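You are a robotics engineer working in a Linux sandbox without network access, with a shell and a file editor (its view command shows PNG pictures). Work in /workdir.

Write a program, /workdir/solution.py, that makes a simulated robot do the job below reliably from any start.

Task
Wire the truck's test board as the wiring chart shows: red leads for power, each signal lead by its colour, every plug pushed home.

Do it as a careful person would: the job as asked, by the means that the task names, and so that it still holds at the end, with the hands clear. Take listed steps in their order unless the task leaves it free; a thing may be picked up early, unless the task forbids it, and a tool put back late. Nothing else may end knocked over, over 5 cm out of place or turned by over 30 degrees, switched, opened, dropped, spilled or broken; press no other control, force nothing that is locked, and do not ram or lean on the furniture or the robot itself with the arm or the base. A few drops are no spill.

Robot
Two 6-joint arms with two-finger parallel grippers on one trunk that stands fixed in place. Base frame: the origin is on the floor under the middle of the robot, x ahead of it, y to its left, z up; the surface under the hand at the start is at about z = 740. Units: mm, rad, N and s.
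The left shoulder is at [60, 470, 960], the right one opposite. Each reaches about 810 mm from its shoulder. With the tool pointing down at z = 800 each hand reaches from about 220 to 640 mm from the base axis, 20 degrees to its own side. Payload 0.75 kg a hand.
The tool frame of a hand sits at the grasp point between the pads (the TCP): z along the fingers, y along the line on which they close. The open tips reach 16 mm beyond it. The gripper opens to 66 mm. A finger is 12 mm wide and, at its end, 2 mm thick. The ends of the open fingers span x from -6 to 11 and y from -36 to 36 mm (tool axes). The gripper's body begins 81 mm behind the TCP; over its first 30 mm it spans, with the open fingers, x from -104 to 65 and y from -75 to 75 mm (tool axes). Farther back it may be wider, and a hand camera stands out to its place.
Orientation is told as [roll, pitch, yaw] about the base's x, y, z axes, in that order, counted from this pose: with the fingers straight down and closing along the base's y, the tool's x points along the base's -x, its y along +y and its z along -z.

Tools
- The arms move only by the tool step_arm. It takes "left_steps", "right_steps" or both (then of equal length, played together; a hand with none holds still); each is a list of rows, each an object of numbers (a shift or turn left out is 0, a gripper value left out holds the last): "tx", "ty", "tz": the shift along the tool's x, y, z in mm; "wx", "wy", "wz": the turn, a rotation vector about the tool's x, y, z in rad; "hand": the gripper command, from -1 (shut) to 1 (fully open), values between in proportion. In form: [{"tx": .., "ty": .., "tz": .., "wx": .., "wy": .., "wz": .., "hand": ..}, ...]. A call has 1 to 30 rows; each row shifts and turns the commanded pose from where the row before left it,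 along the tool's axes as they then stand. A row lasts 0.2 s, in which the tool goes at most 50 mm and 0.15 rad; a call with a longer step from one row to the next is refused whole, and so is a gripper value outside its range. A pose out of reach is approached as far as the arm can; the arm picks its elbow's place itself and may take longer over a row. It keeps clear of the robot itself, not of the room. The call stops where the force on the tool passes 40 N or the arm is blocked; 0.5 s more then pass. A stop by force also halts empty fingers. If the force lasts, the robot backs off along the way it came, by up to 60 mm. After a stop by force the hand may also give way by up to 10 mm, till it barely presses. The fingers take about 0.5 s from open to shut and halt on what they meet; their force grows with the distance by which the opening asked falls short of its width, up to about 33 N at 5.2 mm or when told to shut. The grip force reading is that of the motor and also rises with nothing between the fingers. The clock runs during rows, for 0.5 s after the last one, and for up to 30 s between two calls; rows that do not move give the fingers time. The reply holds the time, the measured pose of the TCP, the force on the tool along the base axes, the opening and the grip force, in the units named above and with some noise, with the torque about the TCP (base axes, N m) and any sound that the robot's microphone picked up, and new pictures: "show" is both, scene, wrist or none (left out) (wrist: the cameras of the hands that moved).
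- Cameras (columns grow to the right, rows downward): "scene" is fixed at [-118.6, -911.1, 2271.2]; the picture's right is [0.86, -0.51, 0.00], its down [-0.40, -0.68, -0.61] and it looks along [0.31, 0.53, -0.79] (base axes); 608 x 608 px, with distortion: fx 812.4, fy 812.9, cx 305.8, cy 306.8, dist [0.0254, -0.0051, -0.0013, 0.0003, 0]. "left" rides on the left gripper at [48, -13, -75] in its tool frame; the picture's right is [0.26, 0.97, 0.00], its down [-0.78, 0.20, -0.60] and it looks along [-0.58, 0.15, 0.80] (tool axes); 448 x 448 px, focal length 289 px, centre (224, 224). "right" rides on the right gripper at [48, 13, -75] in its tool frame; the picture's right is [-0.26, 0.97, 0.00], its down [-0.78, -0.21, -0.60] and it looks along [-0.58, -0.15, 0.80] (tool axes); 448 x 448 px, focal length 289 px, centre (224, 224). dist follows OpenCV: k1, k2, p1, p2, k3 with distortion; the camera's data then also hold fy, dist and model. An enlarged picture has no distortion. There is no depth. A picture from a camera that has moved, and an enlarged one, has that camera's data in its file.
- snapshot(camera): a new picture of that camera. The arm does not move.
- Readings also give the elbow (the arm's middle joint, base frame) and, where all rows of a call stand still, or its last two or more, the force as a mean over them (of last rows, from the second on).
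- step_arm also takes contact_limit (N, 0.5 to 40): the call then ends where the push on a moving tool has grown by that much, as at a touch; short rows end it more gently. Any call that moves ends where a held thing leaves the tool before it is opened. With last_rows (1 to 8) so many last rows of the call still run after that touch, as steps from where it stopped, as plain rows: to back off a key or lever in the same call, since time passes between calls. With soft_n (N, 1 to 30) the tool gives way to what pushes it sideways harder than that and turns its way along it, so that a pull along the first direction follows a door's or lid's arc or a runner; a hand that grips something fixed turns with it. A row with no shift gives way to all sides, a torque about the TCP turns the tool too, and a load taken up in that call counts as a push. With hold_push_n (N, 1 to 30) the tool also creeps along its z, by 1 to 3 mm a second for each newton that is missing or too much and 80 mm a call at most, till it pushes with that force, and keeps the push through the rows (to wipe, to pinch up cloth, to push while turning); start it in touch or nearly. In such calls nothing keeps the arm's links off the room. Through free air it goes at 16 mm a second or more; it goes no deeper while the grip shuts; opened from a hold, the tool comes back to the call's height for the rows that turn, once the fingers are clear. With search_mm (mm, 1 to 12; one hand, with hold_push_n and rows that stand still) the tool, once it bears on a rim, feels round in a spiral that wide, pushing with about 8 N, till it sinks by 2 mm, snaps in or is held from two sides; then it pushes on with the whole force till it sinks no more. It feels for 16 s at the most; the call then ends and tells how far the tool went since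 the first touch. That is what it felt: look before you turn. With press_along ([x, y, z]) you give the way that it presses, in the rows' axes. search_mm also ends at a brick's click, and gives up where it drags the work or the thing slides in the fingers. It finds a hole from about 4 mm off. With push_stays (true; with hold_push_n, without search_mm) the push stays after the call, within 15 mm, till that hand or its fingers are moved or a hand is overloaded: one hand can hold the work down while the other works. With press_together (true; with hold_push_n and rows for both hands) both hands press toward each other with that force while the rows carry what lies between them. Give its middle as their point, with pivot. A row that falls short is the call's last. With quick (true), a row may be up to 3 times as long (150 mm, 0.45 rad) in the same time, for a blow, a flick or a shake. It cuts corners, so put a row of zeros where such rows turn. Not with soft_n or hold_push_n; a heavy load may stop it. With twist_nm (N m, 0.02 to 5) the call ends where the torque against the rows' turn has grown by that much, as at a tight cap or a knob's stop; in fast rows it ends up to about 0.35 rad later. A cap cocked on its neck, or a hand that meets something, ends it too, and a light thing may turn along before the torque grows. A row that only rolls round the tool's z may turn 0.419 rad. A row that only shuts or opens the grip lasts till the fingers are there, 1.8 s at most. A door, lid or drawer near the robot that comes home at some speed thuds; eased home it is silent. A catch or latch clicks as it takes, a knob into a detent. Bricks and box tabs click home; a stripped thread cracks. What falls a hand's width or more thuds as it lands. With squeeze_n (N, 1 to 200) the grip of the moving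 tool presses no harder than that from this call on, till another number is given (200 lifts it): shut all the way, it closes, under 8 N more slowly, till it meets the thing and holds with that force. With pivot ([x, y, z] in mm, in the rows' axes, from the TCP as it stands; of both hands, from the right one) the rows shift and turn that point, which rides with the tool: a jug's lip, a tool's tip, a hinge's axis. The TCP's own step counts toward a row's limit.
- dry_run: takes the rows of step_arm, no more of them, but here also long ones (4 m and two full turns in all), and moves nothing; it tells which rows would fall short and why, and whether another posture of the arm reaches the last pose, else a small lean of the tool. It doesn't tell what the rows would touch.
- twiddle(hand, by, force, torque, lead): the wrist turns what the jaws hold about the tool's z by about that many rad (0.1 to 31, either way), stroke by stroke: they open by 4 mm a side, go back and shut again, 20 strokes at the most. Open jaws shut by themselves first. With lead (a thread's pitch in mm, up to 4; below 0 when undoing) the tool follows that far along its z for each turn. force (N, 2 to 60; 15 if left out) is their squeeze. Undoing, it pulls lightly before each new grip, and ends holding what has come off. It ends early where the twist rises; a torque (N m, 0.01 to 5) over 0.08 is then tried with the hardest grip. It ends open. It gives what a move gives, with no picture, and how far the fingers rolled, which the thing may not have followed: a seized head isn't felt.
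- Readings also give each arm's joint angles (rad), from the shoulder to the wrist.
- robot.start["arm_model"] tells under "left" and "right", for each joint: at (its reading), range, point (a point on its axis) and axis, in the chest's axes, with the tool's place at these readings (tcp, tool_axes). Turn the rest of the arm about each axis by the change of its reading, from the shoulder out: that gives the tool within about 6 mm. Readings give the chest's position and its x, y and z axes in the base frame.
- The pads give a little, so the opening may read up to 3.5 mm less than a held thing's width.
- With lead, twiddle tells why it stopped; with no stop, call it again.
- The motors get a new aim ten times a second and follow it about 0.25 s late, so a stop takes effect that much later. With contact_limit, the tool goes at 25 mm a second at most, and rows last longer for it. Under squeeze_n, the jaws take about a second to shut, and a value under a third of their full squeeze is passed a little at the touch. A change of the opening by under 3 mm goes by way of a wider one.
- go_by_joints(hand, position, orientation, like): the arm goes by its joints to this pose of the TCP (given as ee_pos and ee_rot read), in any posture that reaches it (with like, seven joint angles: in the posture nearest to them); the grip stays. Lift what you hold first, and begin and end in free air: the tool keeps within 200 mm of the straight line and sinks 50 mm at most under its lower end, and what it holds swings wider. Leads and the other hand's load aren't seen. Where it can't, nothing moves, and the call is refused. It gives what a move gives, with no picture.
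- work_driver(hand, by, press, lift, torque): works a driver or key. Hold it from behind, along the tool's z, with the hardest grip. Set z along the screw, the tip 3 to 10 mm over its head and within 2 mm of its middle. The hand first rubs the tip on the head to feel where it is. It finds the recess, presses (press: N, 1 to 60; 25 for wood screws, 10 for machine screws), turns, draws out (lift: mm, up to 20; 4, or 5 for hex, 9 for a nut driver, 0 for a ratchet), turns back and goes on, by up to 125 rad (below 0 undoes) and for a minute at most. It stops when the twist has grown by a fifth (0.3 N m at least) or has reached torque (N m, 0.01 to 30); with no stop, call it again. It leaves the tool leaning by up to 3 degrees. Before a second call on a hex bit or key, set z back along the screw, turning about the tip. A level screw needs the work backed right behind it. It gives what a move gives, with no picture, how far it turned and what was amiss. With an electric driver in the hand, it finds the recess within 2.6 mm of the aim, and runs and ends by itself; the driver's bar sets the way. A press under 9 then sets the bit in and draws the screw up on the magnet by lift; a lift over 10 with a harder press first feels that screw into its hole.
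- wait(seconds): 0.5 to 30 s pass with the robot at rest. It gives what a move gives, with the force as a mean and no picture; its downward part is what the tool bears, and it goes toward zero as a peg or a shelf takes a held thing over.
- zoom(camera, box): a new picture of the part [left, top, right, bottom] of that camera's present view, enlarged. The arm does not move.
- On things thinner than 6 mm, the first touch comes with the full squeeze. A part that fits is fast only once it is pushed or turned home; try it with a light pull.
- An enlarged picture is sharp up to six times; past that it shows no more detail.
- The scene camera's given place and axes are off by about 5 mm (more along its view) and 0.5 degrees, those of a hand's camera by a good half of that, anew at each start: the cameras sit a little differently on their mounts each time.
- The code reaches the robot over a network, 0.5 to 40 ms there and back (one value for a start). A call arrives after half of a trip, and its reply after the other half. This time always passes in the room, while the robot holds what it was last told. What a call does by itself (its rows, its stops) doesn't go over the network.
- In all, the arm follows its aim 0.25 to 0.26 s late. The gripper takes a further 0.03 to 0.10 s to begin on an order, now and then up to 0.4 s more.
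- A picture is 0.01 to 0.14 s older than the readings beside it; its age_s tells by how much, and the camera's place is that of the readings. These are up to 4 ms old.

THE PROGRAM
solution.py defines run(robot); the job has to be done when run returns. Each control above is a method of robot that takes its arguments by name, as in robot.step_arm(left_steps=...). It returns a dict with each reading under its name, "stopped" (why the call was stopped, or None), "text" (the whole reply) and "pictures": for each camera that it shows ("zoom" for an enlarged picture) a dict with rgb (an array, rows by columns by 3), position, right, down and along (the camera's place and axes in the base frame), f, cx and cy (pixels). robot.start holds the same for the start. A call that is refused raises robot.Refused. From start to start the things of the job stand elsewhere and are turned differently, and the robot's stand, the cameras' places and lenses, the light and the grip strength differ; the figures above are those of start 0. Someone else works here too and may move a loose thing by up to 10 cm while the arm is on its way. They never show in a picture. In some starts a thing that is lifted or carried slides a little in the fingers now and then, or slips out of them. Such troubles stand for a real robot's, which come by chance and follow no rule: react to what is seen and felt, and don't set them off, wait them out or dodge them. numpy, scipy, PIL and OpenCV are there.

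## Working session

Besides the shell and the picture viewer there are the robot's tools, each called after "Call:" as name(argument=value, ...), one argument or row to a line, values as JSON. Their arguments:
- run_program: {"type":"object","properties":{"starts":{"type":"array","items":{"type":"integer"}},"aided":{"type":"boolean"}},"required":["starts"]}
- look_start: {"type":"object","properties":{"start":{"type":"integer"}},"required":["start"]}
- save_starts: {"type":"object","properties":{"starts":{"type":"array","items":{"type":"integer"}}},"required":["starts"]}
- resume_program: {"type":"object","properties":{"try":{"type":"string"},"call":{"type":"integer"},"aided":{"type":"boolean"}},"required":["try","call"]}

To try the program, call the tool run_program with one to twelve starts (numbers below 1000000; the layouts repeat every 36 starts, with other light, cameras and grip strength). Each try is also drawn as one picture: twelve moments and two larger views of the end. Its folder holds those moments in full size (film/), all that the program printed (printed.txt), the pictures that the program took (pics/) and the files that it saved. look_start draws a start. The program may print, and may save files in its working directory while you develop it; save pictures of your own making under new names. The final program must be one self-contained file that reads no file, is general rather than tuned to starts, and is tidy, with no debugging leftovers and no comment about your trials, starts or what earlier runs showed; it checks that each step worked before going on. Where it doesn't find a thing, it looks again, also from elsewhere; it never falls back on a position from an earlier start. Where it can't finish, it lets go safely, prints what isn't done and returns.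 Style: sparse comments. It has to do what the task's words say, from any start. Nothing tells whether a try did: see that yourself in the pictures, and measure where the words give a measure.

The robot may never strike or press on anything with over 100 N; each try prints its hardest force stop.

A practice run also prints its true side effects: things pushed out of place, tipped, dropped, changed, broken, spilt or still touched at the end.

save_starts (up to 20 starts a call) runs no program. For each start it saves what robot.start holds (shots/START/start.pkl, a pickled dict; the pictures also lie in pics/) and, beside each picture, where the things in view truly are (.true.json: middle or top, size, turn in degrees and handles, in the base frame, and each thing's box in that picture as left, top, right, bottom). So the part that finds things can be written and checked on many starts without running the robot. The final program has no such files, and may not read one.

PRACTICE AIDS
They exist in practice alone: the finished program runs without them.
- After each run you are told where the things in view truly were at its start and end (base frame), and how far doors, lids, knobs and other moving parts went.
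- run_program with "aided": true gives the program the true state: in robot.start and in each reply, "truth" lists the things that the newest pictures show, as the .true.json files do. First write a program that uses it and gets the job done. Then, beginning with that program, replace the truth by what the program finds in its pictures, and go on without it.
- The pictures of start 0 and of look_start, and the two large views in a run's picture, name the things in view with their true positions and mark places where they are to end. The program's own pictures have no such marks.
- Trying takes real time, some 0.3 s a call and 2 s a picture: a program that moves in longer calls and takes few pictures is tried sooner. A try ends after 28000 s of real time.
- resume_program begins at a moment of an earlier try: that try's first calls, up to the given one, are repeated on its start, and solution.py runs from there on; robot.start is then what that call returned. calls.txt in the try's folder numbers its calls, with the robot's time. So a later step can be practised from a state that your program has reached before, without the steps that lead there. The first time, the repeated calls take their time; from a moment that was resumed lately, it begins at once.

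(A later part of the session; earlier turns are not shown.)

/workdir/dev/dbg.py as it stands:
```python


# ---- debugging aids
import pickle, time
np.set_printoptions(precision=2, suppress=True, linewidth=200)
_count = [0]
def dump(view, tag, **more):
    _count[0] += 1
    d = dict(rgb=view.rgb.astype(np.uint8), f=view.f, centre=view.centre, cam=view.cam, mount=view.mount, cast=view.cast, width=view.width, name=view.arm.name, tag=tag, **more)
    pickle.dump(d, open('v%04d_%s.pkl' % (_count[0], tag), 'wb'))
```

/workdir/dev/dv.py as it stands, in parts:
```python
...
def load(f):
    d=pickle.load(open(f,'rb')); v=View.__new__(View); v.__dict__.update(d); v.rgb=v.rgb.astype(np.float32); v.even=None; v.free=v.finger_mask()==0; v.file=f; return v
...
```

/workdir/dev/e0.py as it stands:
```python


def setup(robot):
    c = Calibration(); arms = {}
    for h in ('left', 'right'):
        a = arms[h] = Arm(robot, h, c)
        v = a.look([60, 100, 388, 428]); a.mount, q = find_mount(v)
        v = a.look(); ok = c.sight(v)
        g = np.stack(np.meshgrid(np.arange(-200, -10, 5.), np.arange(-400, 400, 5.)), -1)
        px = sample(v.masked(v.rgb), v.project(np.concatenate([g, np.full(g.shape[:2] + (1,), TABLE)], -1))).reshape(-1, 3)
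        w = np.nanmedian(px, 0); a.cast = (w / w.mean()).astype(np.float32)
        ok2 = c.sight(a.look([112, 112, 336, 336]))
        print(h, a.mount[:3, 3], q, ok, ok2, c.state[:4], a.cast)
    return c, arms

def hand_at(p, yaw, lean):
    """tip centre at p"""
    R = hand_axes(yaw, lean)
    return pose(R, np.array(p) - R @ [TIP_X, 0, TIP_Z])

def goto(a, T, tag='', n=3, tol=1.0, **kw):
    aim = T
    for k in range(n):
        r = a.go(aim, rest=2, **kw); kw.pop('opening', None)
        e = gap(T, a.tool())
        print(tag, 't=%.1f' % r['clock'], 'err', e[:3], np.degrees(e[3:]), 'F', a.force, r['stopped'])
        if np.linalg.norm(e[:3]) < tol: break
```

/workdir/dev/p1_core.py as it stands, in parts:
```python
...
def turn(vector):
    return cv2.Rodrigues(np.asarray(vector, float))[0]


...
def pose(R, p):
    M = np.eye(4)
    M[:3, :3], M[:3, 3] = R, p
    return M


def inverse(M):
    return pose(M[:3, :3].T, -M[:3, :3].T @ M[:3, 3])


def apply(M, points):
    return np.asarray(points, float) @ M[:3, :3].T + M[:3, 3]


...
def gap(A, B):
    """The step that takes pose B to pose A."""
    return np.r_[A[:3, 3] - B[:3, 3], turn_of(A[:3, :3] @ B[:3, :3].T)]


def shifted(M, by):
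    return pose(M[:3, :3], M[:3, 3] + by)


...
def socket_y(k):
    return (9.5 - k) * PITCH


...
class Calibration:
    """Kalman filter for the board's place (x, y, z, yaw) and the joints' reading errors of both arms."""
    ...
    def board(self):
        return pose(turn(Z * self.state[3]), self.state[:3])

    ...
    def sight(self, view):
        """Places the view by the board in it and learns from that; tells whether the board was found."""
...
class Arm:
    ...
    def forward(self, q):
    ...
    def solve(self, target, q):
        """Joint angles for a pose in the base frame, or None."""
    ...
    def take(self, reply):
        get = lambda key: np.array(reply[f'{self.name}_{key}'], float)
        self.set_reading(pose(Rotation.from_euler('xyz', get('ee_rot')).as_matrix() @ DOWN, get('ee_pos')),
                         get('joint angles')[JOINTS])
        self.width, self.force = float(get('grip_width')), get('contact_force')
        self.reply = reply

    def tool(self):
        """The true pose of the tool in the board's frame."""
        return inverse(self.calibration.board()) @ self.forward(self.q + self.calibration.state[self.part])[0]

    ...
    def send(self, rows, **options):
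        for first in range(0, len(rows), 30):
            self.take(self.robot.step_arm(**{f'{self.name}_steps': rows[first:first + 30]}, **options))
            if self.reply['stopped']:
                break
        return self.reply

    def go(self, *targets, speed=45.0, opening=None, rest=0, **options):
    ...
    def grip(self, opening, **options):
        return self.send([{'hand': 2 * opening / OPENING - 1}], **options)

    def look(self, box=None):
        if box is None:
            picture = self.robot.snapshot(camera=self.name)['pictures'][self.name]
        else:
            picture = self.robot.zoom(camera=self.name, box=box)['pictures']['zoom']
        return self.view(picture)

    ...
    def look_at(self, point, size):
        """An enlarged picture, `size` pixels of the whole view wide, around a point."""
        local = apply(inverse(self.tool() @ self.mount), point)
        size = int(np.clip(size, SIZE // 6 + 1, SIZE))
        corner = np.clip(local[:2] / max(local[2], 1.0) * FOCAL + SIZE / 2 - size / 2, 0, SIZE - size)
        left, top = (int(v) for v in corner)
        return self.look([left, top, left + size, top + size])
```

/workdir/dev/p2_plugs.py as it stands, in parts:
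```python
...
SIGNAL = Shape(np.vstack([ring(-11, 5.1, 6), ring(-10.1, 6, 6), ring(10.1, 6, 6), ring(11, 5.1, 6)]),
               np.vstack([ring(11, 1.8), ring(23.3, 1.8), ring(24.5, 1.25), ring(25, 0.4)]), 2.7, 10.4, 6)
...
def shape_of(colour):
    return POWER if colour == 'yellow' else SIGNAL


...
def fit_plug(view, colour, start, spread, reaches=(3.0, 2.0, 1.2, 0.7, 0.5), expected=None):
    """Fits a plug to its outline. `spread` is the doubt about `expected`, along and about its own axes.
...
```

View /workdir/out/m.png

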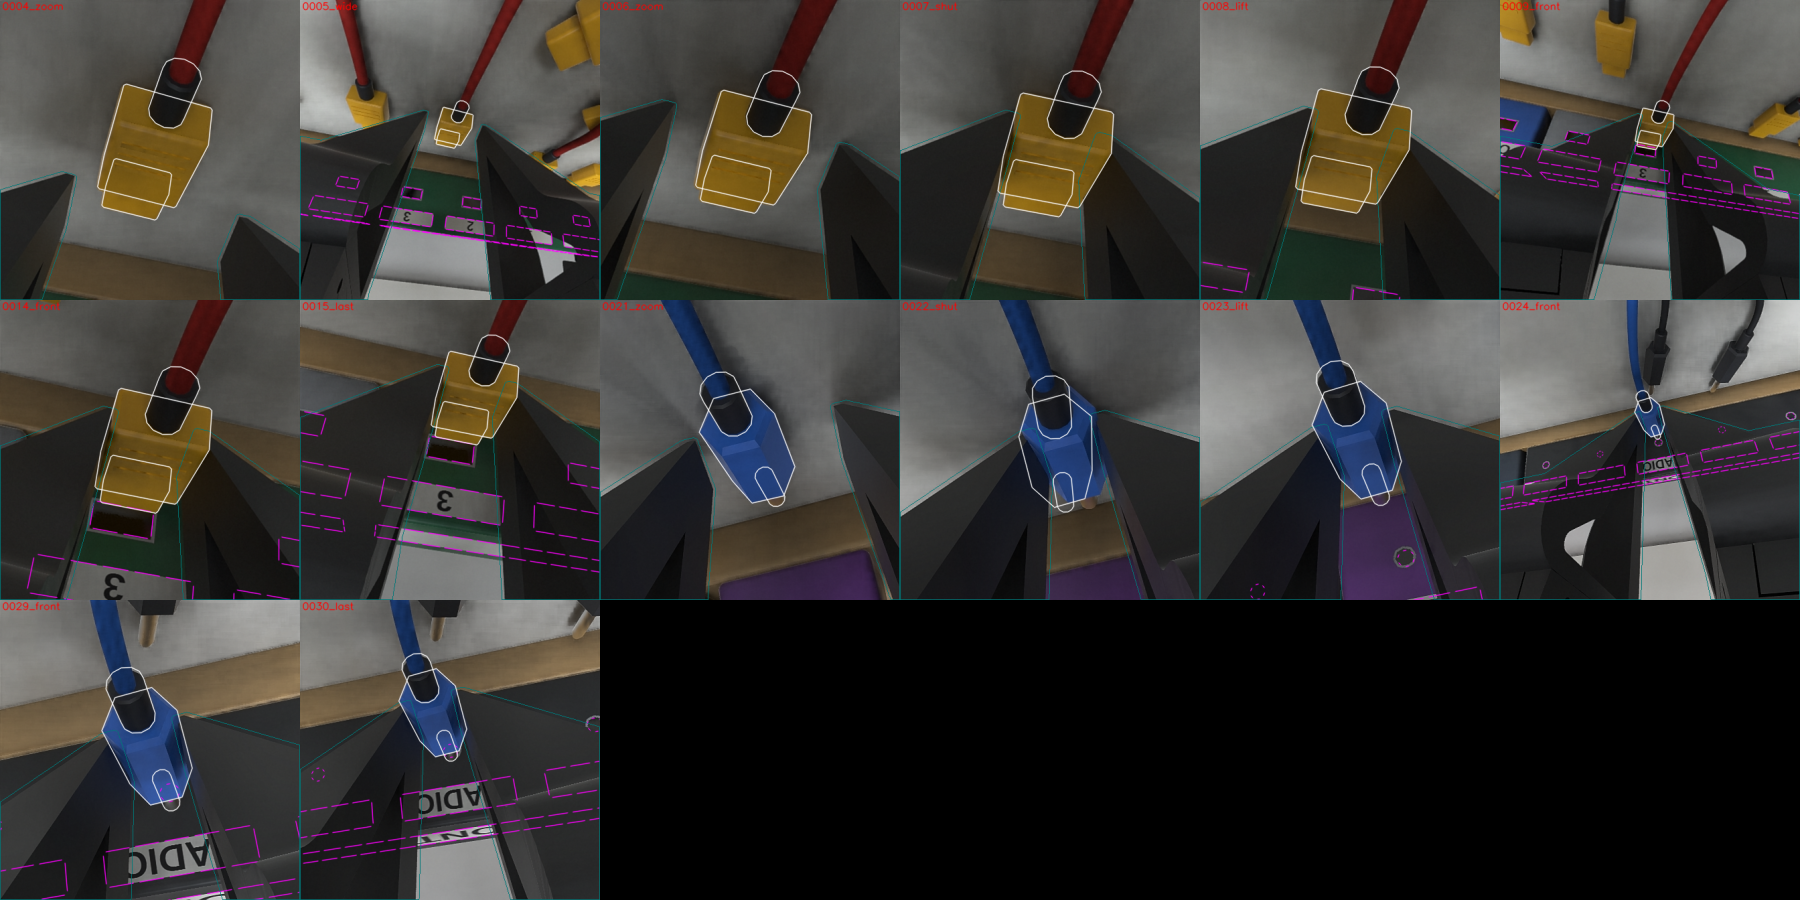

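```bash
cd /workdir && cat > dev/e2.py <<'E'

def restore(robot):
    s0 = pickle.load(open('/workdir/shots/0/start.pkl', 'rb'))
    for k in ('arm_model', 'chest position'): robot.start.setdefault(k, s0[k])
    robot.start.update({k: v for k, v in robot.wait(seconds=0.5).items()})
    d = pickle.load(open('/workdir/runs/007_start0/state_right.pkl', 'rb'))
    c = Calibration(); arms = {h: Arm(robot, h, c) for h in ('left', 'right')}
    c.state, c.cov = d['state'], d['cov']
    for h, a in arms.items():
        a.mount, a.cast = d['mounts'][h]; a.G = pickle.load(open('/workdir/runs/007_start0/state_%s.pkl' % h, 'rb'))['G']
    return c, arms

def in_hand(a, col, G, tag):
    M = a.tool() @ G
    v = a.look_at(M[:3, 3] + [15, 0, 0], 170); M = a.tool() @ G
    M, q = fit_plug(v, col, M, (2, 1, 2, .15, .15, .05)); dump(v, tag, plugs=[(col, M)])
    G2 = inverse(a.tool()) @ M
    print(' held', tag, '%.2f' % q, G2[:3, 3], np.degrees(gap(G2, G)[3:]), 'w', a.width)
    return G2

def run(robot):
    c, arms = restore(robot)
    for h, col, k in (('left', 'yellow', 6), ('right', 'blue', 14)):
        a = arms[h]; sh = shape_of(col); G = a.G
        tip = lambda: apply(a.tool() @ G, [sh.tip, 0, 0]) - [0, socket_y(k), 0]
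        c.sight(a.look()); print('tip', tip())
        t = a.reply.get('clock')
        r = a.send([{'tx': 0.0}] * 5, hold_push_n=15, search_mm=6, press_along=(a.tool()[:3, :3].T @ X).tolist())
        print(r['text'][:900]); print('tip', tip(), a.force)
        v = a.look(); print(c.sight(v), v.share); dump(v, 'in', plugs=[(col, a.tool() @ G)]); print('tip', tip())
        G = in_hand(a, col, G, 'in'); print('tip', tip())
        a.grip(sh.width + 14)
        dump(a.look_at([0, socket_y(k), 0], 200), 'open', plugs=[])
        a.go(shifted(a.tool(), [-20, 0, 60]))
        v = a.look(); c.sight(v); dump(v, 'up')
        dump(a.look_at([-10, socket_y(k), 0], 120), 'up', plugs=[(col, pose(np.eye(3), [-sh.shoulder, socket_y(k), 0]))])
E
cat dev/p1_core.py dev/p2_plugs.py dev/dbg.py dev/e0.py dev/e2.py > solution.py; tail -3 runs/007_start0/calls.txt | cut -c1-200
```

```text
61 39.6 s step_arm
62 39.6 s zoom
63 39.6 s snapshot
```

Call:
resume_program(
  try="007_start0",
  call=62,
)

```text
start 0: the program ran to its end; ended at 77 s after 19 calls; force stops 0; side effects: none; picture: runs/008_start0/film.png
truly, at the start (base frame, mm): red power lead middle [377.0, 409.0, 743.0]; power plug middle [472.0, 414.0, 744.0], turned -100.0 degrees; power plug middle [465.0, 373.0, 744.0], turned -100.0 degrees; red power lead middle [420.0, 231.0, 747.0]; power plug middle [511.0, 257.0, 744.0], turned -91.0 degrees; power plug middle [511.0, 215.0, 744.0], turned -91.0 degrees; red power lead middle [360.0, 258.0, 743.0]; power plug middle [447.0, 218.0, 744.0], turned -127.0 degrees; power plug middle [421.0, 185.0, 744.0], turned -127.0 degrees; red power lead middle [393.0, 137.0, 743.0]; power plug middle [487.0, 153.0, 744.0], turned -93.0 degrees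; power plug middle [485.0, 111.0, 744.0], turned -93.0 degrees; red power lead middle [385.0, 54.0, 743.0]; power plug middle [479.0, 66.0, 744.0], turned -95.0 degrees; power plug middle [475.0, 25.0, 744.0], turned -95.0 degrees; black signal lead middle [413.0, -182.0, 742.0]
truly, at the end (base frame, mm): red power lead middle [377.0, 409.0, 743.0]; power plug middle [465.0, 373.0, 744.0], turned -100.0 degrees; red power lead middle [420.0, 231.0, 747.0]; power plug middle [511.0, 257.0, 744.0], turned -91.0 degrees; power plug middle [511.0, 215.0, 744.0], turned -91.0 degrees; red power lead middle [360.0, 258.0, 743.0]; power plug middle [447.0, 218.0, 744.0], turned -127.0 degrees; power plug middle [421.0, 185.0, 744.0], turned -127.0 degrees; red power lead middle [426.0, 132.0, 752.0]; power plug middle [524.0, 137.0, 773.0], turned -90.0 degrees; power plug middle [508.0, 102.0, 744.0], turned -93.0 degrees; red power lead middle [385.0, 54.0, 743.0]; power plug middle [479.0, 66.0, 744.0], turned -95.0 degrees; power plug middle [475.0, 25.0, 744.0], turned -95.0 degrees; black signal lead middle [413.0, -182.0, 742.0]; black signal plug middle [509.0, -151.0, 745.0], turned -107.0 degrees
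tip [-8.12  1.6  -1.83]
clock: 54.4
left_ee_pos: [523.2, 140.5, 785.6]
left_ee_rot: [0.047, -0.412, -0.033]
left_contact_force: [-2.6, 2.1, 1.7]
left_mean force: [-10.69, 5.1, 2.4]
left_wrist_torque: [-0.1, -0.08, -0.03]
left_grip_width: 14.8
left_grip_force: 32.7
left_joint angles: [0.721, 0.794, 0.0, 1.337, -0.431, 0.763, 0.972]
left_elbow: [252.0, 301.1, 1127.9]
right_ee_pos: [509.2, -205.1, 791.6]
right_ee_rot: [-0.161, -0.604, 0.164]
right_contact_force: [-1.0, -0.7, 1.2]
right_mean force: [-0.84, -0.98, 0.49]
right_wrist_torque: [0.04, -0.01, 0.01]
right_grip_width: 10.4
right_grip_force: 33.0
right_joint angles: [0.695, 0.627, 0.0, 1.738, -0.981, 0.532, 1.388]
right_elbow: [232.2, -326.1, 1168.0]
left joints allow a turn about the tool's z of: [4.014, -2.094]
the left tool went since the first touch: [7.4, -0.1, 0.3]
chest position: [0.0, -0.0, 959.7]
chest axes: [[1.0, 0.0, 0.0001], [0.0, 1.0, 0.0], [-0
tip [ 7.5  -0.29  0.35] [-2.6  2.1  1.7]
True 0.7209302325581395
tip [ 8.01 -0.24  0.26]
 held in 0.83 [ 4.2   0.24 14.3 ] [-1.31  7.12 -0.06] w 14.8
tip [ 7.75  0.32 -2.83]
tip [-5.92  0.95  4.52]
clock: 74.5
left_ee_pos: [502.1, 141.1, 839.8]
left_ee_rot: [0.053, -0.406, -0.04]
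left_contact_force: [1.4, -2.0, -1.1]
left_mean force: [2.0, -1.74, -1.1]
left_wrist_torque: [0.01, 0.01, -0.01]
left_grip_width: 30.0
left_grip_force: 0.0
left_joint angles: [0.747, 0.651, 0.0, 1.405, -0.407, 0.846, 0.953]
left_elbow: [227.9, 314.0, 1163.1]
right_ee_pos: [518.4, -199.7, 791.0]
right_ee_rot: [-0.18, -0.56, 0.183]
right_contact_force: [-8.5, -2.1, -3.7]
right_mean force: [-10.27, -0.28, -0.95]
right_wrist_torque: [0.03, 0.12, 0.03]
right_grip_width: 9.2
right_grip_force: 32.6
right_joint angles: [0.686, 0.66, 0.0, 1.655, -0.843, 0.578, 1.218]
right_elbow: [239.0, -323.9, 1161.0]
right joints allow a turn about the tool's z of: [1.745, -4.189]
the right tool went since the first touch: [3.5, 1.3, -0.1]
chest position: [0.0, -0.0, 959.7]
chest axes: [[1.0, 0.0, 0.0002], [0.0, 1.0, 0.0], [-0.0
tip [3.88 6.46 3.66] [-8.5 -2.1 -3.7]
True 0.7619047619047619
tip [4.21 5.73 3.9 ]
 held in 0.56 [ 4.07 -0.06 15.51] [-15.62 -21.09   5.89] w 9.2
tip [ 2.57  6.53 12.66]
```

```bash
cd /workdir && python3 dev/dv.py 8 1-10
```

```text
(no output)
```

View /workdir/out/m.png

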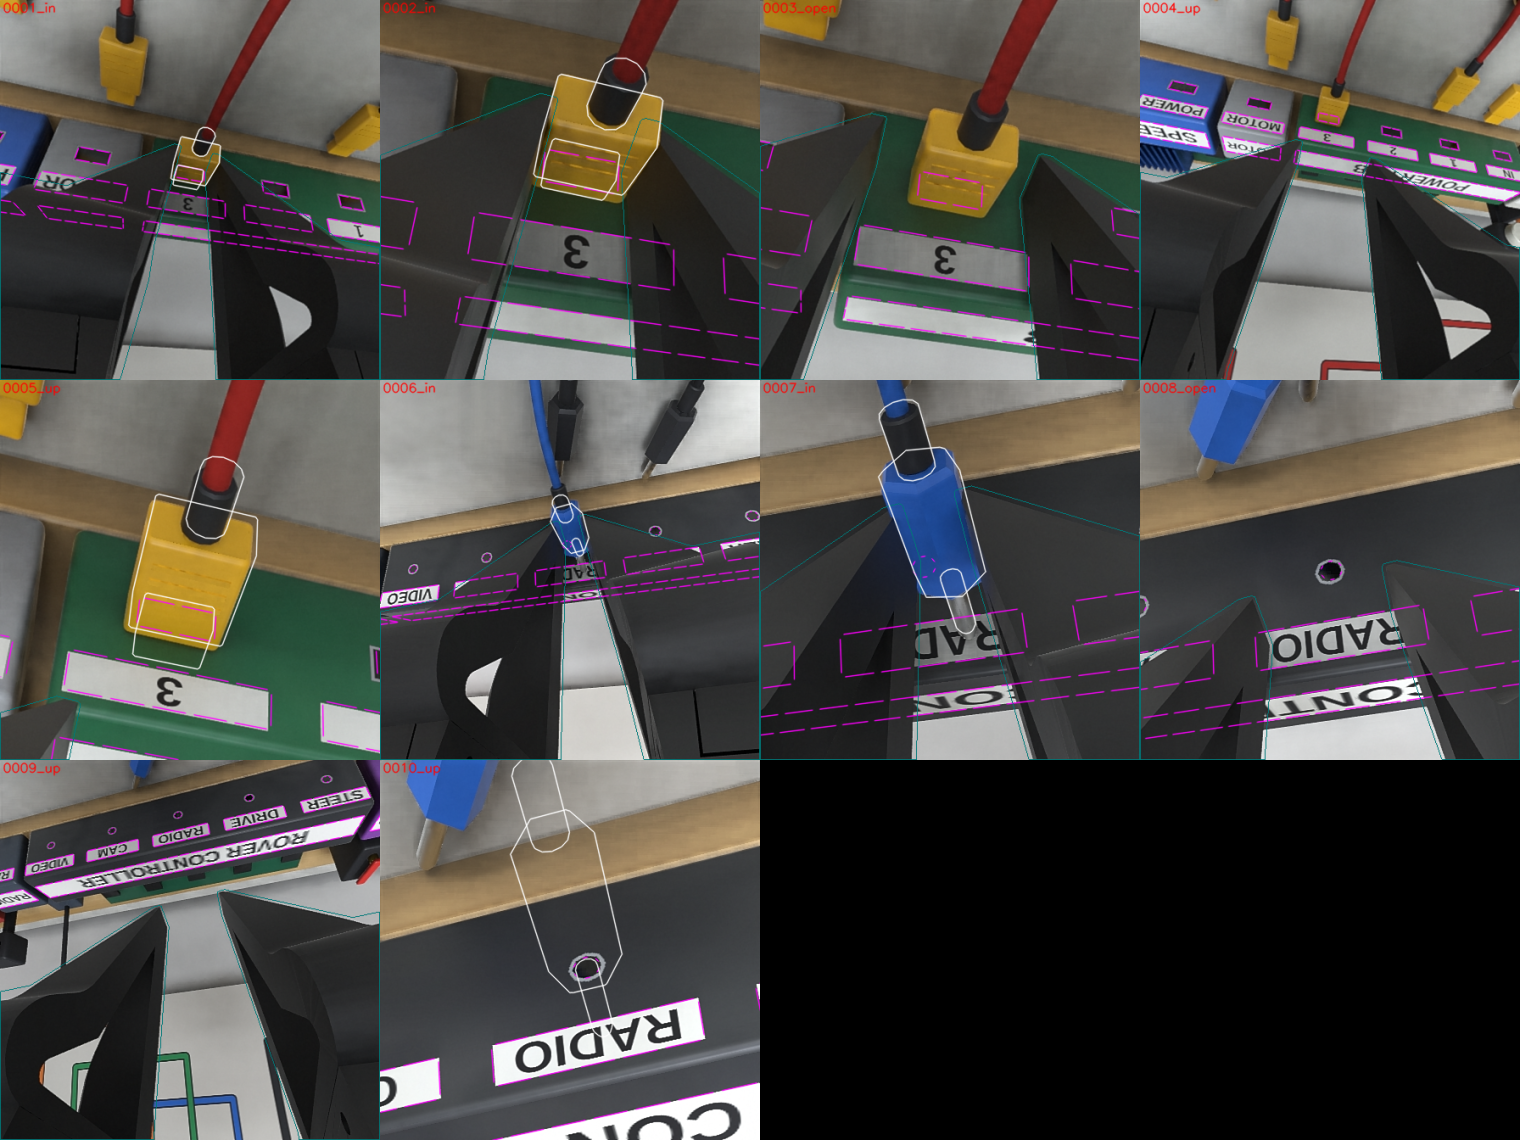

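```bash
cd /workdir && python3 - <<'E'
s=open('dev/e2.py').read()
open('dev/e0.py','a').write(s[:s.index('def run(')])
E
cat > dev/e3.py <<'E'

BAND = np.array([3, 11, 9, 17, 10, 10]) * 1e-3
def play(a, qs, rest=2):
    rows = []
    for q in qs:
        M = a.forward(q)[0]; s = gap(M, a.cmd); R = a.cmd[:3, :3]
        rows.append(dict(zip(('tx', 'ty', 'tz', 'wx', 'wy', 'wz'), np.r_[R.T @ s[:3], R.T @ s[3:]].tolist()))); a.cmd = M
    return a.send(rows + [{'tx': 0.0}] * rest)

def run(robot):
    c, arms = restore(robot)
    rng = np.random.default_rng(1)
    for h in ('right', 'left'):
        a = arms[h]; G = a.G
        a.go(shifted(a.tool(), [-30, 0, 10]))
        a.cmd = a.reading; qc = a.q.copy(); q0 = a.q.copy()
        J = a.forward(q0)[1]; s = np.sign(np.linalg.solve(J, [1, 0, 0, 0, 0, 0])); print(h, np.linalg.solve(J, [10, 0, 0, 0, 0, 0]) * 1000)
        def tip(q): return apply(a.forward(q)[0] @ G, [22, 0, 0])
        def A(back, n):
            return lambda qc: [qc - s * (2 * BAND + back)] * 2 + [qc - s * (2 * BAND + back) * (1 - (k + 1) / n) for k in range(n)]
        def D(n, hold):
            return lambda qc: [qc + s * (-1) ** k * BAND * (2.4 - 1.6 * k / (n - 1)) for k in range(n) for _ in range(hold)] + [qc]
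        for name, proc in (('A15/1', A(0.015, 1)), ('A15/4', A(0.015, 4)), ('D8/1', D(8, 1))):
            for trial in range(2):
                want = q0 + rng.normal(size=6) * 0.006
                qc = qc + want - a.q
                out = []
                for it in range(4):
                    play(a, proc(qc)); e = want - a.q
                    out.append('%s %s' % (np.round(tip(want) - tip(a.q), 1), np.round(e * 1000).astype(int)))
                    qc = qc + e
                print(name, *out, sep=' | ')
            e1 = a.q.copy(); a.take(robot.wait(seconds=1.0)); print('  drift', np.round(tip(a.q) - tip(e1), 1), 'lag', np.round((qc - a.q) * 1000))
E
cat dev/p1_core.py dev/p2_plugs.py dev/dbg.py dev/e0.py dev/e3.py > solution.py
```

```text
(no output)
```

Call:
resume_program(
  try="007_start0",
  call=62,
)

```text
start 0: the program ran to its end; ended at 155 s after 57 calls; force stops 0; side effects: power lead a is still touched; blue signal lead b is still touched; picture: runs/009_start0/film.png
truly, at the start (base frame, mm): red power lead middle [377.0, 409.0, 743.0]; power plug middle [472.0, 414.0, 744.0], turned -100.0 degrees; power plug middle [465.0, 373.0, 744.0], turned -100.0 degrees; red power lead middle [420.0, 231.0, 747.0]; power plug middle [511.0, 257.0, 744.0], turned -91.0 degrees; power plug middle [511.0, 215.0, 744.0], turned -91.0 degrees; red power lead middle [360.0, 258.0, 743.0]; power plug middle [447.0, 218.0, 744.0], turned -127.0 degrees; power plug middle [421.0, 185.0, 744.0], turned -127.0 degrees; red power lead middle [393.0, 137.0, 743.0]; power plug middle [487.0, 153.0, 744.0], turned -93.0 degrees; power plug middle [485.0, 111.0, 744.0], turned -93.0 degrees; red power lead middle [385.0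, 54.0, 743.0]; power plug middle [479.0, 66.0, 744.0], turned -95.0 degrees; power plug middle [475.0, 25.0, 744.0], turned -95.0 degrees; black signal lead middle [413.0, -182.0, 742.0]
truly, at the end (base frame, mm): red power lead middle [377.0, 409.0, 743.0]; power plug middle [472.0, 414.0, 744.0], turned -100.0 degrees; red power lead middle [420.0, 231.0, 747.0]; power plug middle [511.0, 257.0, 744.0], turned -91.0 degrees; power plug middle [511.0, 215.0, 744.0], turned -91.0 degrees; red power lead middle [360.0, 258.0, 743.0]; power plug middle [447.0, 218.0, 744.0], turned -127.0 degrees; power plug middle [421.0, 185.0, 744.0], turned -127.0 degrees; red power lead middle [391.0, 122.0, 751.0]; power plug middle [480.0, 136.0, 775.0], turned -91.0 degrees; power plug middle [486.0, 110.0, 744.0], turned -87.0 degrees; red power lead middle [385.0, 54.0, 743.0]; power plug middle [479.0, 66.0, 744.0], turned -95.0 degrees; power plug middle [475.0, 25.0, 744.0], turned -95.0 degrees; black signal lead middle [413.0, -182.0, 742.0]; black signal plug middle [509.0, -151.0, 745.0], turned -107.0 degrees
right [-16.36  16.18 -33.27  21.48  -0.32 -39.26]
A15/1 | [ 1.7  0.9 -8.1] [ -4  23 -15   5  -6  -8] | [-1.1  2.  -0.9] [ 3  2 -2  5 -1 -7] | [ 0.5 -0.1 -0. ] [-2  0 -1  3 -2 -5] | [-0.6 -1.1 -0.7] [ 1  1  3 -8  2 16]
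A15/1 | [0.8 0.1 2.1] [ -5  -7   2   7  -7 -23] | [ 0.2 -1.9 -1. ] [-5  0  3  0 -4 -3] | [ 0.   3.4 -0.8] [  8   9 -15  13  12  -6] | [0.1 0.6 1.6] [-1 -5  3  0 -5 -1]
  drift [0.2 0.3 0.1] lag [ -3.  19. -15.  17. -12. -21.]
A15/4 | [ 0.5 -2.2 -2.9] [-2  8 -4  0  6  6] | [-0.4 -0.5 -0.5] [ -3  -3   7  -4 -11  -3] | [-0.2 -0.3  0.9] [ 3  0 -1 -4  9  7] | [0.7 1.3 1.5] [ 0 -2 -1 -2 -3  0]
A15/4 | [-1.3 -0.6 -2.5] [ 3  6 -3  8  9 -5] | [ 0.9 -2.3 -1.6] [ -7   1   4  -2 -10   2] | [0.3 0.7 1.1] [ 1 -2 -2  2  2 -9] | [ 0.5 -1.  -0.9] [  0   4   0 -12   3  18]
  drift [ 0.3 -0.  -0. ] lag [ -6.  31. -12. -13.  -8.  14.]
D8/1 | [-1.2  2.   7.1] [  2 -20   5  22   0 -26] | [1.1 0.6 1.8] [-1 -2  0 -6 -2  4] | [ 0.2 -0.1  0.1] [  0   1  -4   8   5 -10] | [-3.5 -0.1 -3.4] [ 3  1  8  3 -4  5]
D8/1 | [5.  1.3 3.8] [ -4   0 -12  -5   2  -2] | [ 0.5 -0.3  0.8] [ -1  -1  -2   5   2 -14] | [-0.1 -1.   0.8] [ 1 -1  0  1  6  7] | [0.1 1.6 1.2] [ 2 -2  0 -5 -2 -2]
  drift [ 0.1 -0.   0.2] lag [  0.   7.  -9.   7.  -8. -21.]
left [-15.14  18.26 -36.58  16.79   9.36 -32.87]
A15/1 | [  1.2  -0.1 -11.3] [ -1  32 -22   4   8  -4] | [-1.   0.3  1.8] [ 0 -5  0  9  7 -5] | [ 0.9 -0.3  0.6] [-3 -2  2  4 -8 -6] | [ 0.6  0.2 -1.3] [  1   4  -1 -11   0  10]
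A15/1 | [-1.8 -1.1  1.1] [ -1  -4  -3  28   6 -28] | [-1.6  1.2  0.1] [  2  -7  15 -13 -10  18] | [ 0.7 -1.  -0.2] [  0   5 -12  13  10 -12] | [2.4 1.6 0.6] [ -2   0   3 -18  -6   9]
  drift [ 0.1  0.1 -0.5] lag [ -6.  26. -15. -13.   1.   0.]
A15/4 | [-2.5 -1.1 -1.3] [  1   3  -8  28  11 -12] | [-1.3 -1.2 -0.8] [ 3  0  2  0 -3 -2] | [-0.6  1.8 -1.2] [ -2  -3  11  -6 -10   6] | [ 0.9 -1.6  1.2] [ 2  2 -9  2  7  0]
A15/4 | [-0.2  2.5 -0. ] [-5 -5 10  3 -6 -5] | [-0.7  0.1 -0.8] [ 2  1  2 -5  0  6] | [-0.8 -0.5 -0.3] [ 1  1 -2  5  3 -4] | [ 0.3 -0.5  0.5] [ 0  0 -1  1  0 -3]
  drift [ 0.2 -0.1  0. ] lag [ -2.  26. -19.  17.   8. -16.]
D8/1 | [-0.4 -1.1  3.4] [ 2 -9  7 -6 -6  5] | [ 2.1 -1.4  5.5] [ 0 -8 -3 -2  1  4] | [-0.2 -0.2  1.3] [ 1 -3  0  1  3 -4] | [-1.3  2.2 -3.4] [ 0  4  5 -5  0 11]
D8/1 | [ 0.2 -2.7 -0. ] [  1   2  -5   9  -3 -15] | [-0.7  0.   0.3] [  0  -1  -1   6   5 -12] | [ 2.  -2.1  4.3] [-1 -6 -3  0 -4  1] | [0.4 1.5 1.6] [ 0 -5  4 -8  2  8]
  drift [0.1 0.  0.3] lag [ 0.  1. -6. -0.  6.  1.]
```

```bash
cd /workdir && cat runs/009_start0/printed.txt | tr -s ' '
```

```text
right [-16.36 16.18 -33.27 21.48 -0.32 -39.26]
A15/1 | [ 1.7 0.9 -8.1] [ -4 23 -15 5 -6 -8] | [-1.1 2. -0.9] [ 3 2 -2 5 -1 -7] | [ 0.5 -0.1 -0. ] [-2 0 -1 3 -2 -5] | [-0.6 -1.1 -0.7] [ 1 1 3 -8 2 16]
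A15/1 | [0.8 0.1 2.1] [ -5 -7 2 7 -7 -23] | [ 0.2 -1.9 -1. ] [-5 0 3 0 -4 -3] | [ 0. 3.4 -0.8] [ 8 9 -15 13 12 -6] | [0.1 0.6 1.6] [-1 -5 3 0 -5 -1]
 drift [0.2 0.3 0.1] lag [ -3. 19. -15. 17. -12. -21.]
A15/4 | [ 0.5 -2.2 -2.9] [-2 8 -4 0 6 6] | [-0.4 -0.5 -0.5] [ -3 -3 7 -4 -11 -3] | [-0.2 -0.3 0.9] [ 3 0 -1 -4 9 7] | [0.7 1.3 1.5] [ 0 -2 -1 -2 -3 0]
A15/4 | [-1.3 -0.6 -2.5] [ 3 6 -3 8 9 -5] | [ 0.9 -2.3 -1.6] [ -7 1 4 -2 -10 2] | [0.3 0.7 1.1] [ 1 -2 -2 2 2 -9] | [ 0.5 -1. -0.9] [ 0 4 0 -12 3 18]
 drift [ 0.3 -0. -0. ] lag [ -6. 31. -12. -13. -8. 14.]
D8/1 | [-1.2 2. 7.1] [ 2 -20 5 22 0 -26] | [1.1 0.6 1.8] [-1 -2 0 -6 -2 4] | [ 0.2 -0.1 0.1] [ 0 1 -4 8 5 -10] | [-3.5 -0.1 -3.4] [ 3 1 8 3 -4 5]
D8/1 | [5. 1.3 3.8] [ -4 0 -12 -5 2 -2] | [ 0.5 -0.3 0.8] [ -1 -1 -2 5 2 -14] | [-0.1 -1. 0.8] [ 1 -1 0 1 6 7] | [0.1 1.6 1.2] [ 2 -2 0 -5 -2 -2]
 drift [ 0.1 -0. 0.2] lag [ 0. 7. -9. 7. -8. -21.]
left [-15.14 18.26 -36.58 16.79 9.36 -32.87]
A15/1 | [ 1.2 -0.1 -11.3] [ -1 32 -22 4 8 -4] | [-1. 0.3 1.8] [ 0 -5 0 9 7 -5] | [ 0.9 -0.3 0.6] [-3 -2 2 4 -8 -6] | [ 0.6 0.2 -1.3] [ 1 4 -1 -11 0 10]
A15/1 | [-1.8 -1.1 1.1] [ -1 -4 -3 28 6 -28] | [-1.6 1.2 0.1] [ 2 -7 15 -13 -10 18] | [ 0.7 -1. -0.2] [ 0 5 -12 13 10 -12] | [2.4 1.6 0.6] [ -2 0 3 -18 -6 9]
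 drift [ 0.1 0.1 -0.5] lag [ -6. 26. -15. -13. 1. 0.]
A15/4 | [-2.5 -1.1 -1.3] [ 1 3 -8 28 11 -12] | [-1.3 -1.2 -0.8] [ 3 0 2 0 -3 -2] | [-0.6 1.8 -1.2] [ -2 -3 11 -6 -10 6] | [ 0.9 -1.6 1.2] [ 2 2 -9 2 7 0]
A15/4 | [-0.2 2.5 -0. ] [-5 -5 10 3 -6 -5] | [-0.7 0.1 -0.8] [ 2 1 2 -5 0 6] | [-0.8 -0.5 -0.3] [ 1 1 -2 5 3 -4] | [ 0.3 -0.5 0.5] [ 0 0 -1 1 0 -3]
 drift [ 0.2 -0.1 0. ] lag [ -2. 26. -19. 17. 8. -16.]
D8/1 | [-0.4 -1.1 3.4] [ 2 -9 7 -6 -6 5] | [ 2.1 -1.4 5.5] [ 0 -8 -3 -2 1 4] | [-0.2 -0.2 1.3] [ 1 -3 0 1 3 -4] | [-1.3 2.2 -3.4] [ 0 4 5 -5 0 11]
D8/1 | [ 0.2 -2.7 -0. ] [ 1 2 -5 9 -3 -15] | [-0.7 0. 0.3] [ 0 -1 -1 6 5 -12] | [ 2. -2.1 4.3] [-1 -6 -3 0 -4 1] | [0.4 1.5 1.6] [ 0 -5 4 -8 2 8]
 drift [0.1 0. 0.3] lag [ 0. 1. -6. -0. 6. 1.]
```

```bash
cd /workdir && python3 - <<'E'
s=open('dev/e3.py').read()
open('dev/e0.py','a').write(s[:s.index('def run(')])
E
cat > dev/e4.py <<'E'

def run(robot):
    c, arms = restore(robot)
    a = arms['right']; G = a.G; sh = SIGNAL; k = 14
    c.sight(a.look())
    tip = lambda: apply(a.tool() @ G, [sh.tip, 0, 0]) - [0, socket_y(k), 0]
    R = a.tool()[:3, :3]; T0 = shifted(a.tool(), -tip() + [0, 14, 0])
    def qat(x): return a.solve(c.board() @ shifted(T0, [x, 0, 0]), a.q + c.state[a.part]) - c.state[a.part]
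    a.go(shifted(T0, [-25, 0, 0])); a.cmd = a.reading
    s = np.sign(qat(0) - qat(-10)); bias = np.zeros(6); back = qat(-20)
    for it in range(3):
        play(a, [qat(-35) - 1.5 * s * BAND + bias] * 2 + [qat(-20) + s * BAND + bias, qat(-10) + s * BAND + bias]); bias += (qat(-10) - a.q) * (1, .5, .33)[it]
    print(bias * 1000)
    for step in (2, 5, 12):
        out = []
        for it in range(7):
            play(a, [qat(-20) - 1.5 * s * BAND + bias] * 2 + [qat(x) + s * BAND + bias for x in np.arange(4, -21, -step)[::-1]])
            out.append(tip() - [0, 14, 0])
        out = np.array(out); print(step, out.T.round(1), out.std(0), a.force)
        G = in_hand(a, 'blue', G, 'land')
E
cat dev/p1_core.py dev/p2_plugs.py dev/dbg.py dev/e0.py dev/e4.py > solution.py
```

```text
(no output)
```

Call:
resume_program(
  try="007_start0",
  call=62,
)

```text
start 0: the program ran to its end; ended at 105 s after 30 calls; force stops 0; side effects: power lead a is still touched; blue signal lead b is still touched; picture: runs/010_start0/film.png
truly, at the start (base frame, mm): red power lead middle [377.0, 409.0, 743.0]; power plug middle [472.0, 414.0, 744.0], turned -100.0 degrees; power plug middle [465.0, 373.0, 744.0], turned -100.0 degrees; red power lead middle [420.0, 231.0, 747.0]; power plug middle [511.0, 257.0, 744.0], turned -91.0 degrees; power plug middle [511.0, 215.0, 744.0], turned -91.0 degrees; red power lead middle [360.0, 258.0, 743.0]; power plug middle [447.0, 218.0, 744.0], turned -127.0 degrees; power plug middle [421.0, 185.0, 744.0], turned -127.0 degrees; red power lead middle [393.0, 137.0, 743.0]; power plug middle [487.0, 153.0, 744.0], turned -93.0 degrees; power plug middle [485.0, 111.0, 744.0], turned -93.0 degrees; red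 power lead middle [385.0, 54.0, 743.0]; power plug middle [479.0, 66.0, 744.0], turned -95.0 degrees; power plug middle [475.0, 25.0, 744.0], turned -95.0 degrees; black signal lead middle [413.0, -182.0, 742.0]
truly, at the end (base frame, mm): red power lead middle [377.0, 409.0, 743.0]; red power lead middle [420.0, 231.0, 747.0]; power plug middle [511.0, 257.0, 744.0], turned -91.0 degrees; power plug middle [511.0, 215.0, 744.0], turned -91.0 degrees; red power lead middle [360.0, 258.0, 743.0]; power plug middle [447.0, 218.0, 744.0], turned -127.0 degrees; power plug middle [421.0, 185.0, 744.0], turned -127.0 degrees; red power lead middle [407.0, 137.0, 751.0]; power plug middle [509.0, 139.0, 771.0], turned -91.0 degrees; power plug middle [486.0, 110.0, 744.0], turned -89.0 degrees; red power lead middle [385.0, 54.0, 743.0]; power plug middle [479.0, 66.0, 744.0], turned -95.0 degrees; power plug middle [475.0, 25.0, 744.0], turned -95.0 degrees; black signal lead middle [413.0, -182.0, 742.0]; black signal plug middle [509.0, -151.0, 745.0], turned -107.0 degrees; black signal plug middle [497.0, -191.0, 745.0], turned -107.0 degrees
[  0.35 -13.14  -7.18   1.99 -12.3  -15.46]
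2 [[ 0.8  0.9  0.8  0.8  0.9  0.6  0.9]
 [ 0.7  2.4  2.4  2.5  2.1  0.5  2. ]
 [ 0.2 -1.4 -2.2 -2.8 -4.1 -4.1 -4.8]] [0.1  0.79 1.62] [-6.2 -3.5  1.7]
 held land 0.88 [ 3.95 -0.01 15.14] [ 0.42  0.35 -0.9 ] w 10.4
5 [[ 0.6  0.5  0.5  0.6  0.7  0.7  0.5]
 [ 2.1  1.6  0.8  3.1  2.5  2.2  1.9]
 [-4.2 -4.6 -4.7 -2.9 -4.1 -3.9 -4.1]] [0.1  0.67 0.55] [-5.6 -3.2  1.7]
 held land 0.88 [ 3.91  0.   15.19] [ 0.13 -0.19 -0.28] w 10.4
12 [[ 0.6  0.7  0.6  0.5  0.4  0.3  0.6]
 [ 1.8  0.3  1.7  2.2  2.2  0.5  2.8]
 [-2.7 -4.7 -4.  -4.  -4.9 -4.8 -4.7]] [0.13 0.83 0.72] [-5.3 -2.   1.8]
 held land 0.88 [ 3.94  0.01 15.1 ] [-0.02 -0.04 -0.12] w 10.4
```

```bash
cd /workdir && cat > dev/e4.py <<'E'

def run(robot):
    c, arms = restore(robot)
    for h, col, k in (('right', 'blue', 14), ('left', 'yellow', 6)):
        a = arms[h]; G = a.G; sh = shape_of(col)
        c.sight(a.look())
        tip = lambda: apply(a.tool() @ G, [sh.tip, 0, 0]) - [0, socket_y(k), 0]
        P = a.tool() @ G; Rg = turn(X * np.arctan2(P[2, 1], P[1, 1])) if col != 'yellow' else np.eye(3)
        T0 = pose(Rg, [-sh.tip, socket_y(k), 0]) @ inverse(G)
        def qat(x): return a.solve(c.board() @ shifted(T0, [x, 0, 0]), a.q + c.state[a.part]) - c.state[a.part]
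        a.go(shifted(T0, [-25, 0, 0])); a.cmd = a.reading
        s = np.sign(qat(0) - qat(-10)); bias = np.zeros(6)
        for it in range(3):
            play(a, [qat(-22) - 2 * s * BAND + bias] * 2 + [qat(x) + s * BAND + bias for x in (-15, -10, -5)]); bias += (qat(-5) - a.q) * (1, .6, .4)[it]
            c.sight(a.look()); print('pre', tip())
        n = 0
        for it in range(10):
            play(a, [qat(-20) - 2 * s * BAND + bias] * 2 + [qat(x) + s * BAND + bias for x in (-15, -10, -5, 0, 3, 6)])
            t = tip(); print('try', t, a.force, a.reply.get('sound'))
            if t[0] > 2.5:
                n += 1
                if n == 3: break
            else:
                e = gap(shifted(T0, [t[0], 0, 0]), a.tool()); bias += 0.6 * (qat(t[0]) - a.q)
        for x in range(10, 46, 4):
            r = play(a, [qat(x) + s * BAND + bias], rest=2); print('push', x, tip(), r[h + '_mean force'], [(q, r[q]) for q in r if 'sound' in q or 'hear' in q])
        G2 = in_hand(a, col, G, 'home')
        for x in range(16, -40, -6):
            r = play(a, [qat(x) + s * BAND + bias], rest=2); print('pull', x, tip(), r[h + '_mean force'], [(q, r[q]) for q in r if 'sound' in q or 'hear' in q])
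            if tip()[0] < 0: break
        G2 = in_hand(a, col, G, 'out')
    print(list(r))
E
cat dev/p1_core.py dev/p2_plugs.py dev/dbg.py dev/e0.py dev/e4.py > solution.py
```

```text
(no output)
```

Call:
resume_program(
  try="007_start0",
  call=62,
)

```text
start 0: the program crashed; ended at 67 s after 21 calls; force stops 1, the hardest at 44 N; side effects: power lead a is still touched; blue signal lead b is still touched; picture: runs/011_start0/film.png
truly, at the start (base frame, mm): red power lead middle [377.0, 409.0, 743.0]; power plug middle [472.0, 414.0, 744.0], turned -100.0 degrees; power plug middle [465.0, 373.0, 744.0], turned -100.0 degrees; red power lead middle [420.0, 231.0, 747.0]; power plug middle [511.0, 257.0, 744.0], turned -91.0 degrees; power plug middle [511.0, 215.0, 744.0], turned -91.0 degrees; red power lead middle [360.0, 258.0, 743.0]; power plug middle [447.0, 218.0, 744.0], turned -127.0 degrees; power plug middle [421.0, 185.0, 744.0], turned -127.0 degrees; red power lead middle [393.0, 137.0, 743.0]; power plug middle [487.0, 153.0, 744.0], turned -93.0 degrees; power plug middle [485.0, 111.0, 744.0], turned -93.0 degrees; red power lead middle [385.0, 54.0, 743.0]; power plug middle [479.0, 66.0, 744.0], turned -95.0 degrees; power plug middle [475.0, 25.0, 744.0], turned -95.0 degrees; black signal lead middle [413.0, -182.0, 742.0]
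truly, at the end (base frame, mm): red power lead middle [377.0, 409.0, 743.0]; red power lead middle [420.0, 231.0, 747.0]; power plug middle [511.0, 257.0, 744.0], turned -91.0 degrees; power plug middle [511.0, 215.0, 744.0], turned -91.0 degrees; red power lead middle [360.0, 258.0, 743.0]; power plug middle [447.0, 218.0, 744.0], turned -127.0 degrees; power plug middle [421.0, 185.0, 744.0], turned -127.0 degrees; red power lead middle [407.0, 137.0, 750.0]; power plug middle [509.0, 139.0, 771.0], turned -91.0 degrees; power plug middle [486.0, 110.0, 744.0], turned -89.0 degrees; red power lead middle [385.0, 54.0, 743.0]; power plug middle [479.0, 66.0, 744.0], turned -95.0 degrees; power plug middle [475.0, 25.0, 744.0], turned -95.0 degrees; black signal lead middle [413.0, -182.0, 742.0]; black signal plug middle [509.0, -151.0, 745.0], turned -107.0 degrees; black signal plug middle [497.0, -191.0, 745.0], turned -107.0 degrees
pre [-7.25 -3.42 -1.17]
pre [-4.42  0.54  0.54]
pre [-6.14 -1.11  0.39]
try [ 3.86  0.01 -0.46] [-4.  -3.2  0.5] None
try [ 1.36  2.53 -0.62] [-9.4 -4.3  3.9] None
try [ 3.86 -0.17 -0.25] [-4.  -2.6  0.5] None
try [ 2.56 -0.03 -0.14] [-1.9  0.2 -0.4] None
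push 10 [ 6.4   0.07 -0.1 ] [-4.13, -2.08, 1.28] []
push 14 [ 9.57  0.29 -0.37] [-7.49, -3.79, 2.35] []
push 18 [13.64  0.46 -0.34] [-8.36, -4.26, 3.32] [('heard', 'snap')]
push 22 [14.92  0.68 -0.66] [-14.05, -6.0, 7.05] []
push 26 [15.26  1.03 -1.7 ] [-23.94, -10.31, 13.46] []
push 30 [17.1   1.09 -3.27] [-26.07, -12.12, 14.37] []
push 34 [18.89  0.8  -4.39] [-31.27, -14.5, 16.54] []
Traceback (most recent call last):
  File "solution.py", line 788, in run
    r = play(a, [qat(x) + s * BAND + bias], rest=2); print('push', x, tip(), r[h + '_mean force'], [(q, r[q]) for q in r if 'sound' in q or 'hear' in q])
                                                                             ~^^^^^^^^^^^^^^^^^^^
KeyError: 'right_mean force'
```

```bash
cd /workdir && cat runs/011_start0/printed.txt | tr -s ' ' | head -32
```

```text
pre [-7.25 -3.42 -1.17]
pre [-4.42 0.54 0.54]
pre [-6.14 -1.11 0.39]
try [ 3.86 0.01 -0.46] [-4. -3.2 0.5] None
try [ 1.36 2.53 -0.62] [-9.4 -4.3 3.9] None
try [ 3.86 -0.17 -0.25] [-4. -2.6 0.5] None
try [ 2.56 -0.03 -0.14] [-1.9 0.2 -0.4] None
push 10 [ 6.4 0.07 -0.1 ] [-4.13, -2.08, 1.28] []
push 14 [ 9.57 0.29 -0.37] [-7.49, -3.79, 2.35] []
push 18 [13.64 0.46 -0.34] [-8.36, -4.26, 3.32] [('heard', 'snap')]
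push 22 [14.92 0.68 -0.66] [-14.05, -6.0, 7.05] []
push 26 [15.26 1.03 -1.7 ] [-23.94, -10.31, 13.46] []
push 30 [17.1 1.09 -3.27] [-26.07, -12.12, 14.37] []
push 34 [18.89 0.8 -4.39] [-31.27, -14.5, 16.54] []
Traceback (most recent call last):
 File "solution.py", line 788, in run
 r = play(a, [qat(x) + s * BAND + bias], rest=2); print('push', x, tip(), r[h + '_mean force'], [(q, r[q]) for q in r if 'sound' in q or 'hear' in q])
 ~^^^^^^^^^^^^^^^^^^^
KeyError: 'right_mean force'
```

```bash
cd /workdir && python3 - <<'E'
s=open('dev/e4.py').read()
s=s.replace("""for x in range(10, 46, 4):""","""for x in range(8, 25, 2):""").replace("""        G2 = in_hand(a, col, G, 'home')""","""            if r.get('heard'): break
        G2 = in_hand(a, col, G, 'home')""").replace("range(16, -40, -6)","range(x - 3, -30, -4)").replace("r[h + '_mean force']","r.get(h + '_mean force')").replace("[(q, r[q]) for q in r if 'sound' in q or 'hear' in q]","r.get('heard')").replace("if n == 3","if n == 1 + 3 * (col == 'yellow')").replace("a.reply.get('sound')","a.reply.get('heard')")
s=s.replace("            if tip()[0] < 0: break","            if tip()[0] < 0 or r['stopped']: break")
open('dev/e4.py','w').write(s)
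E
cat dev/p1_core.py dev/p2_plugs.py dev/dbg.py dev/e0.py dev/e4.py > solution.py
```

```text
(no output)
```

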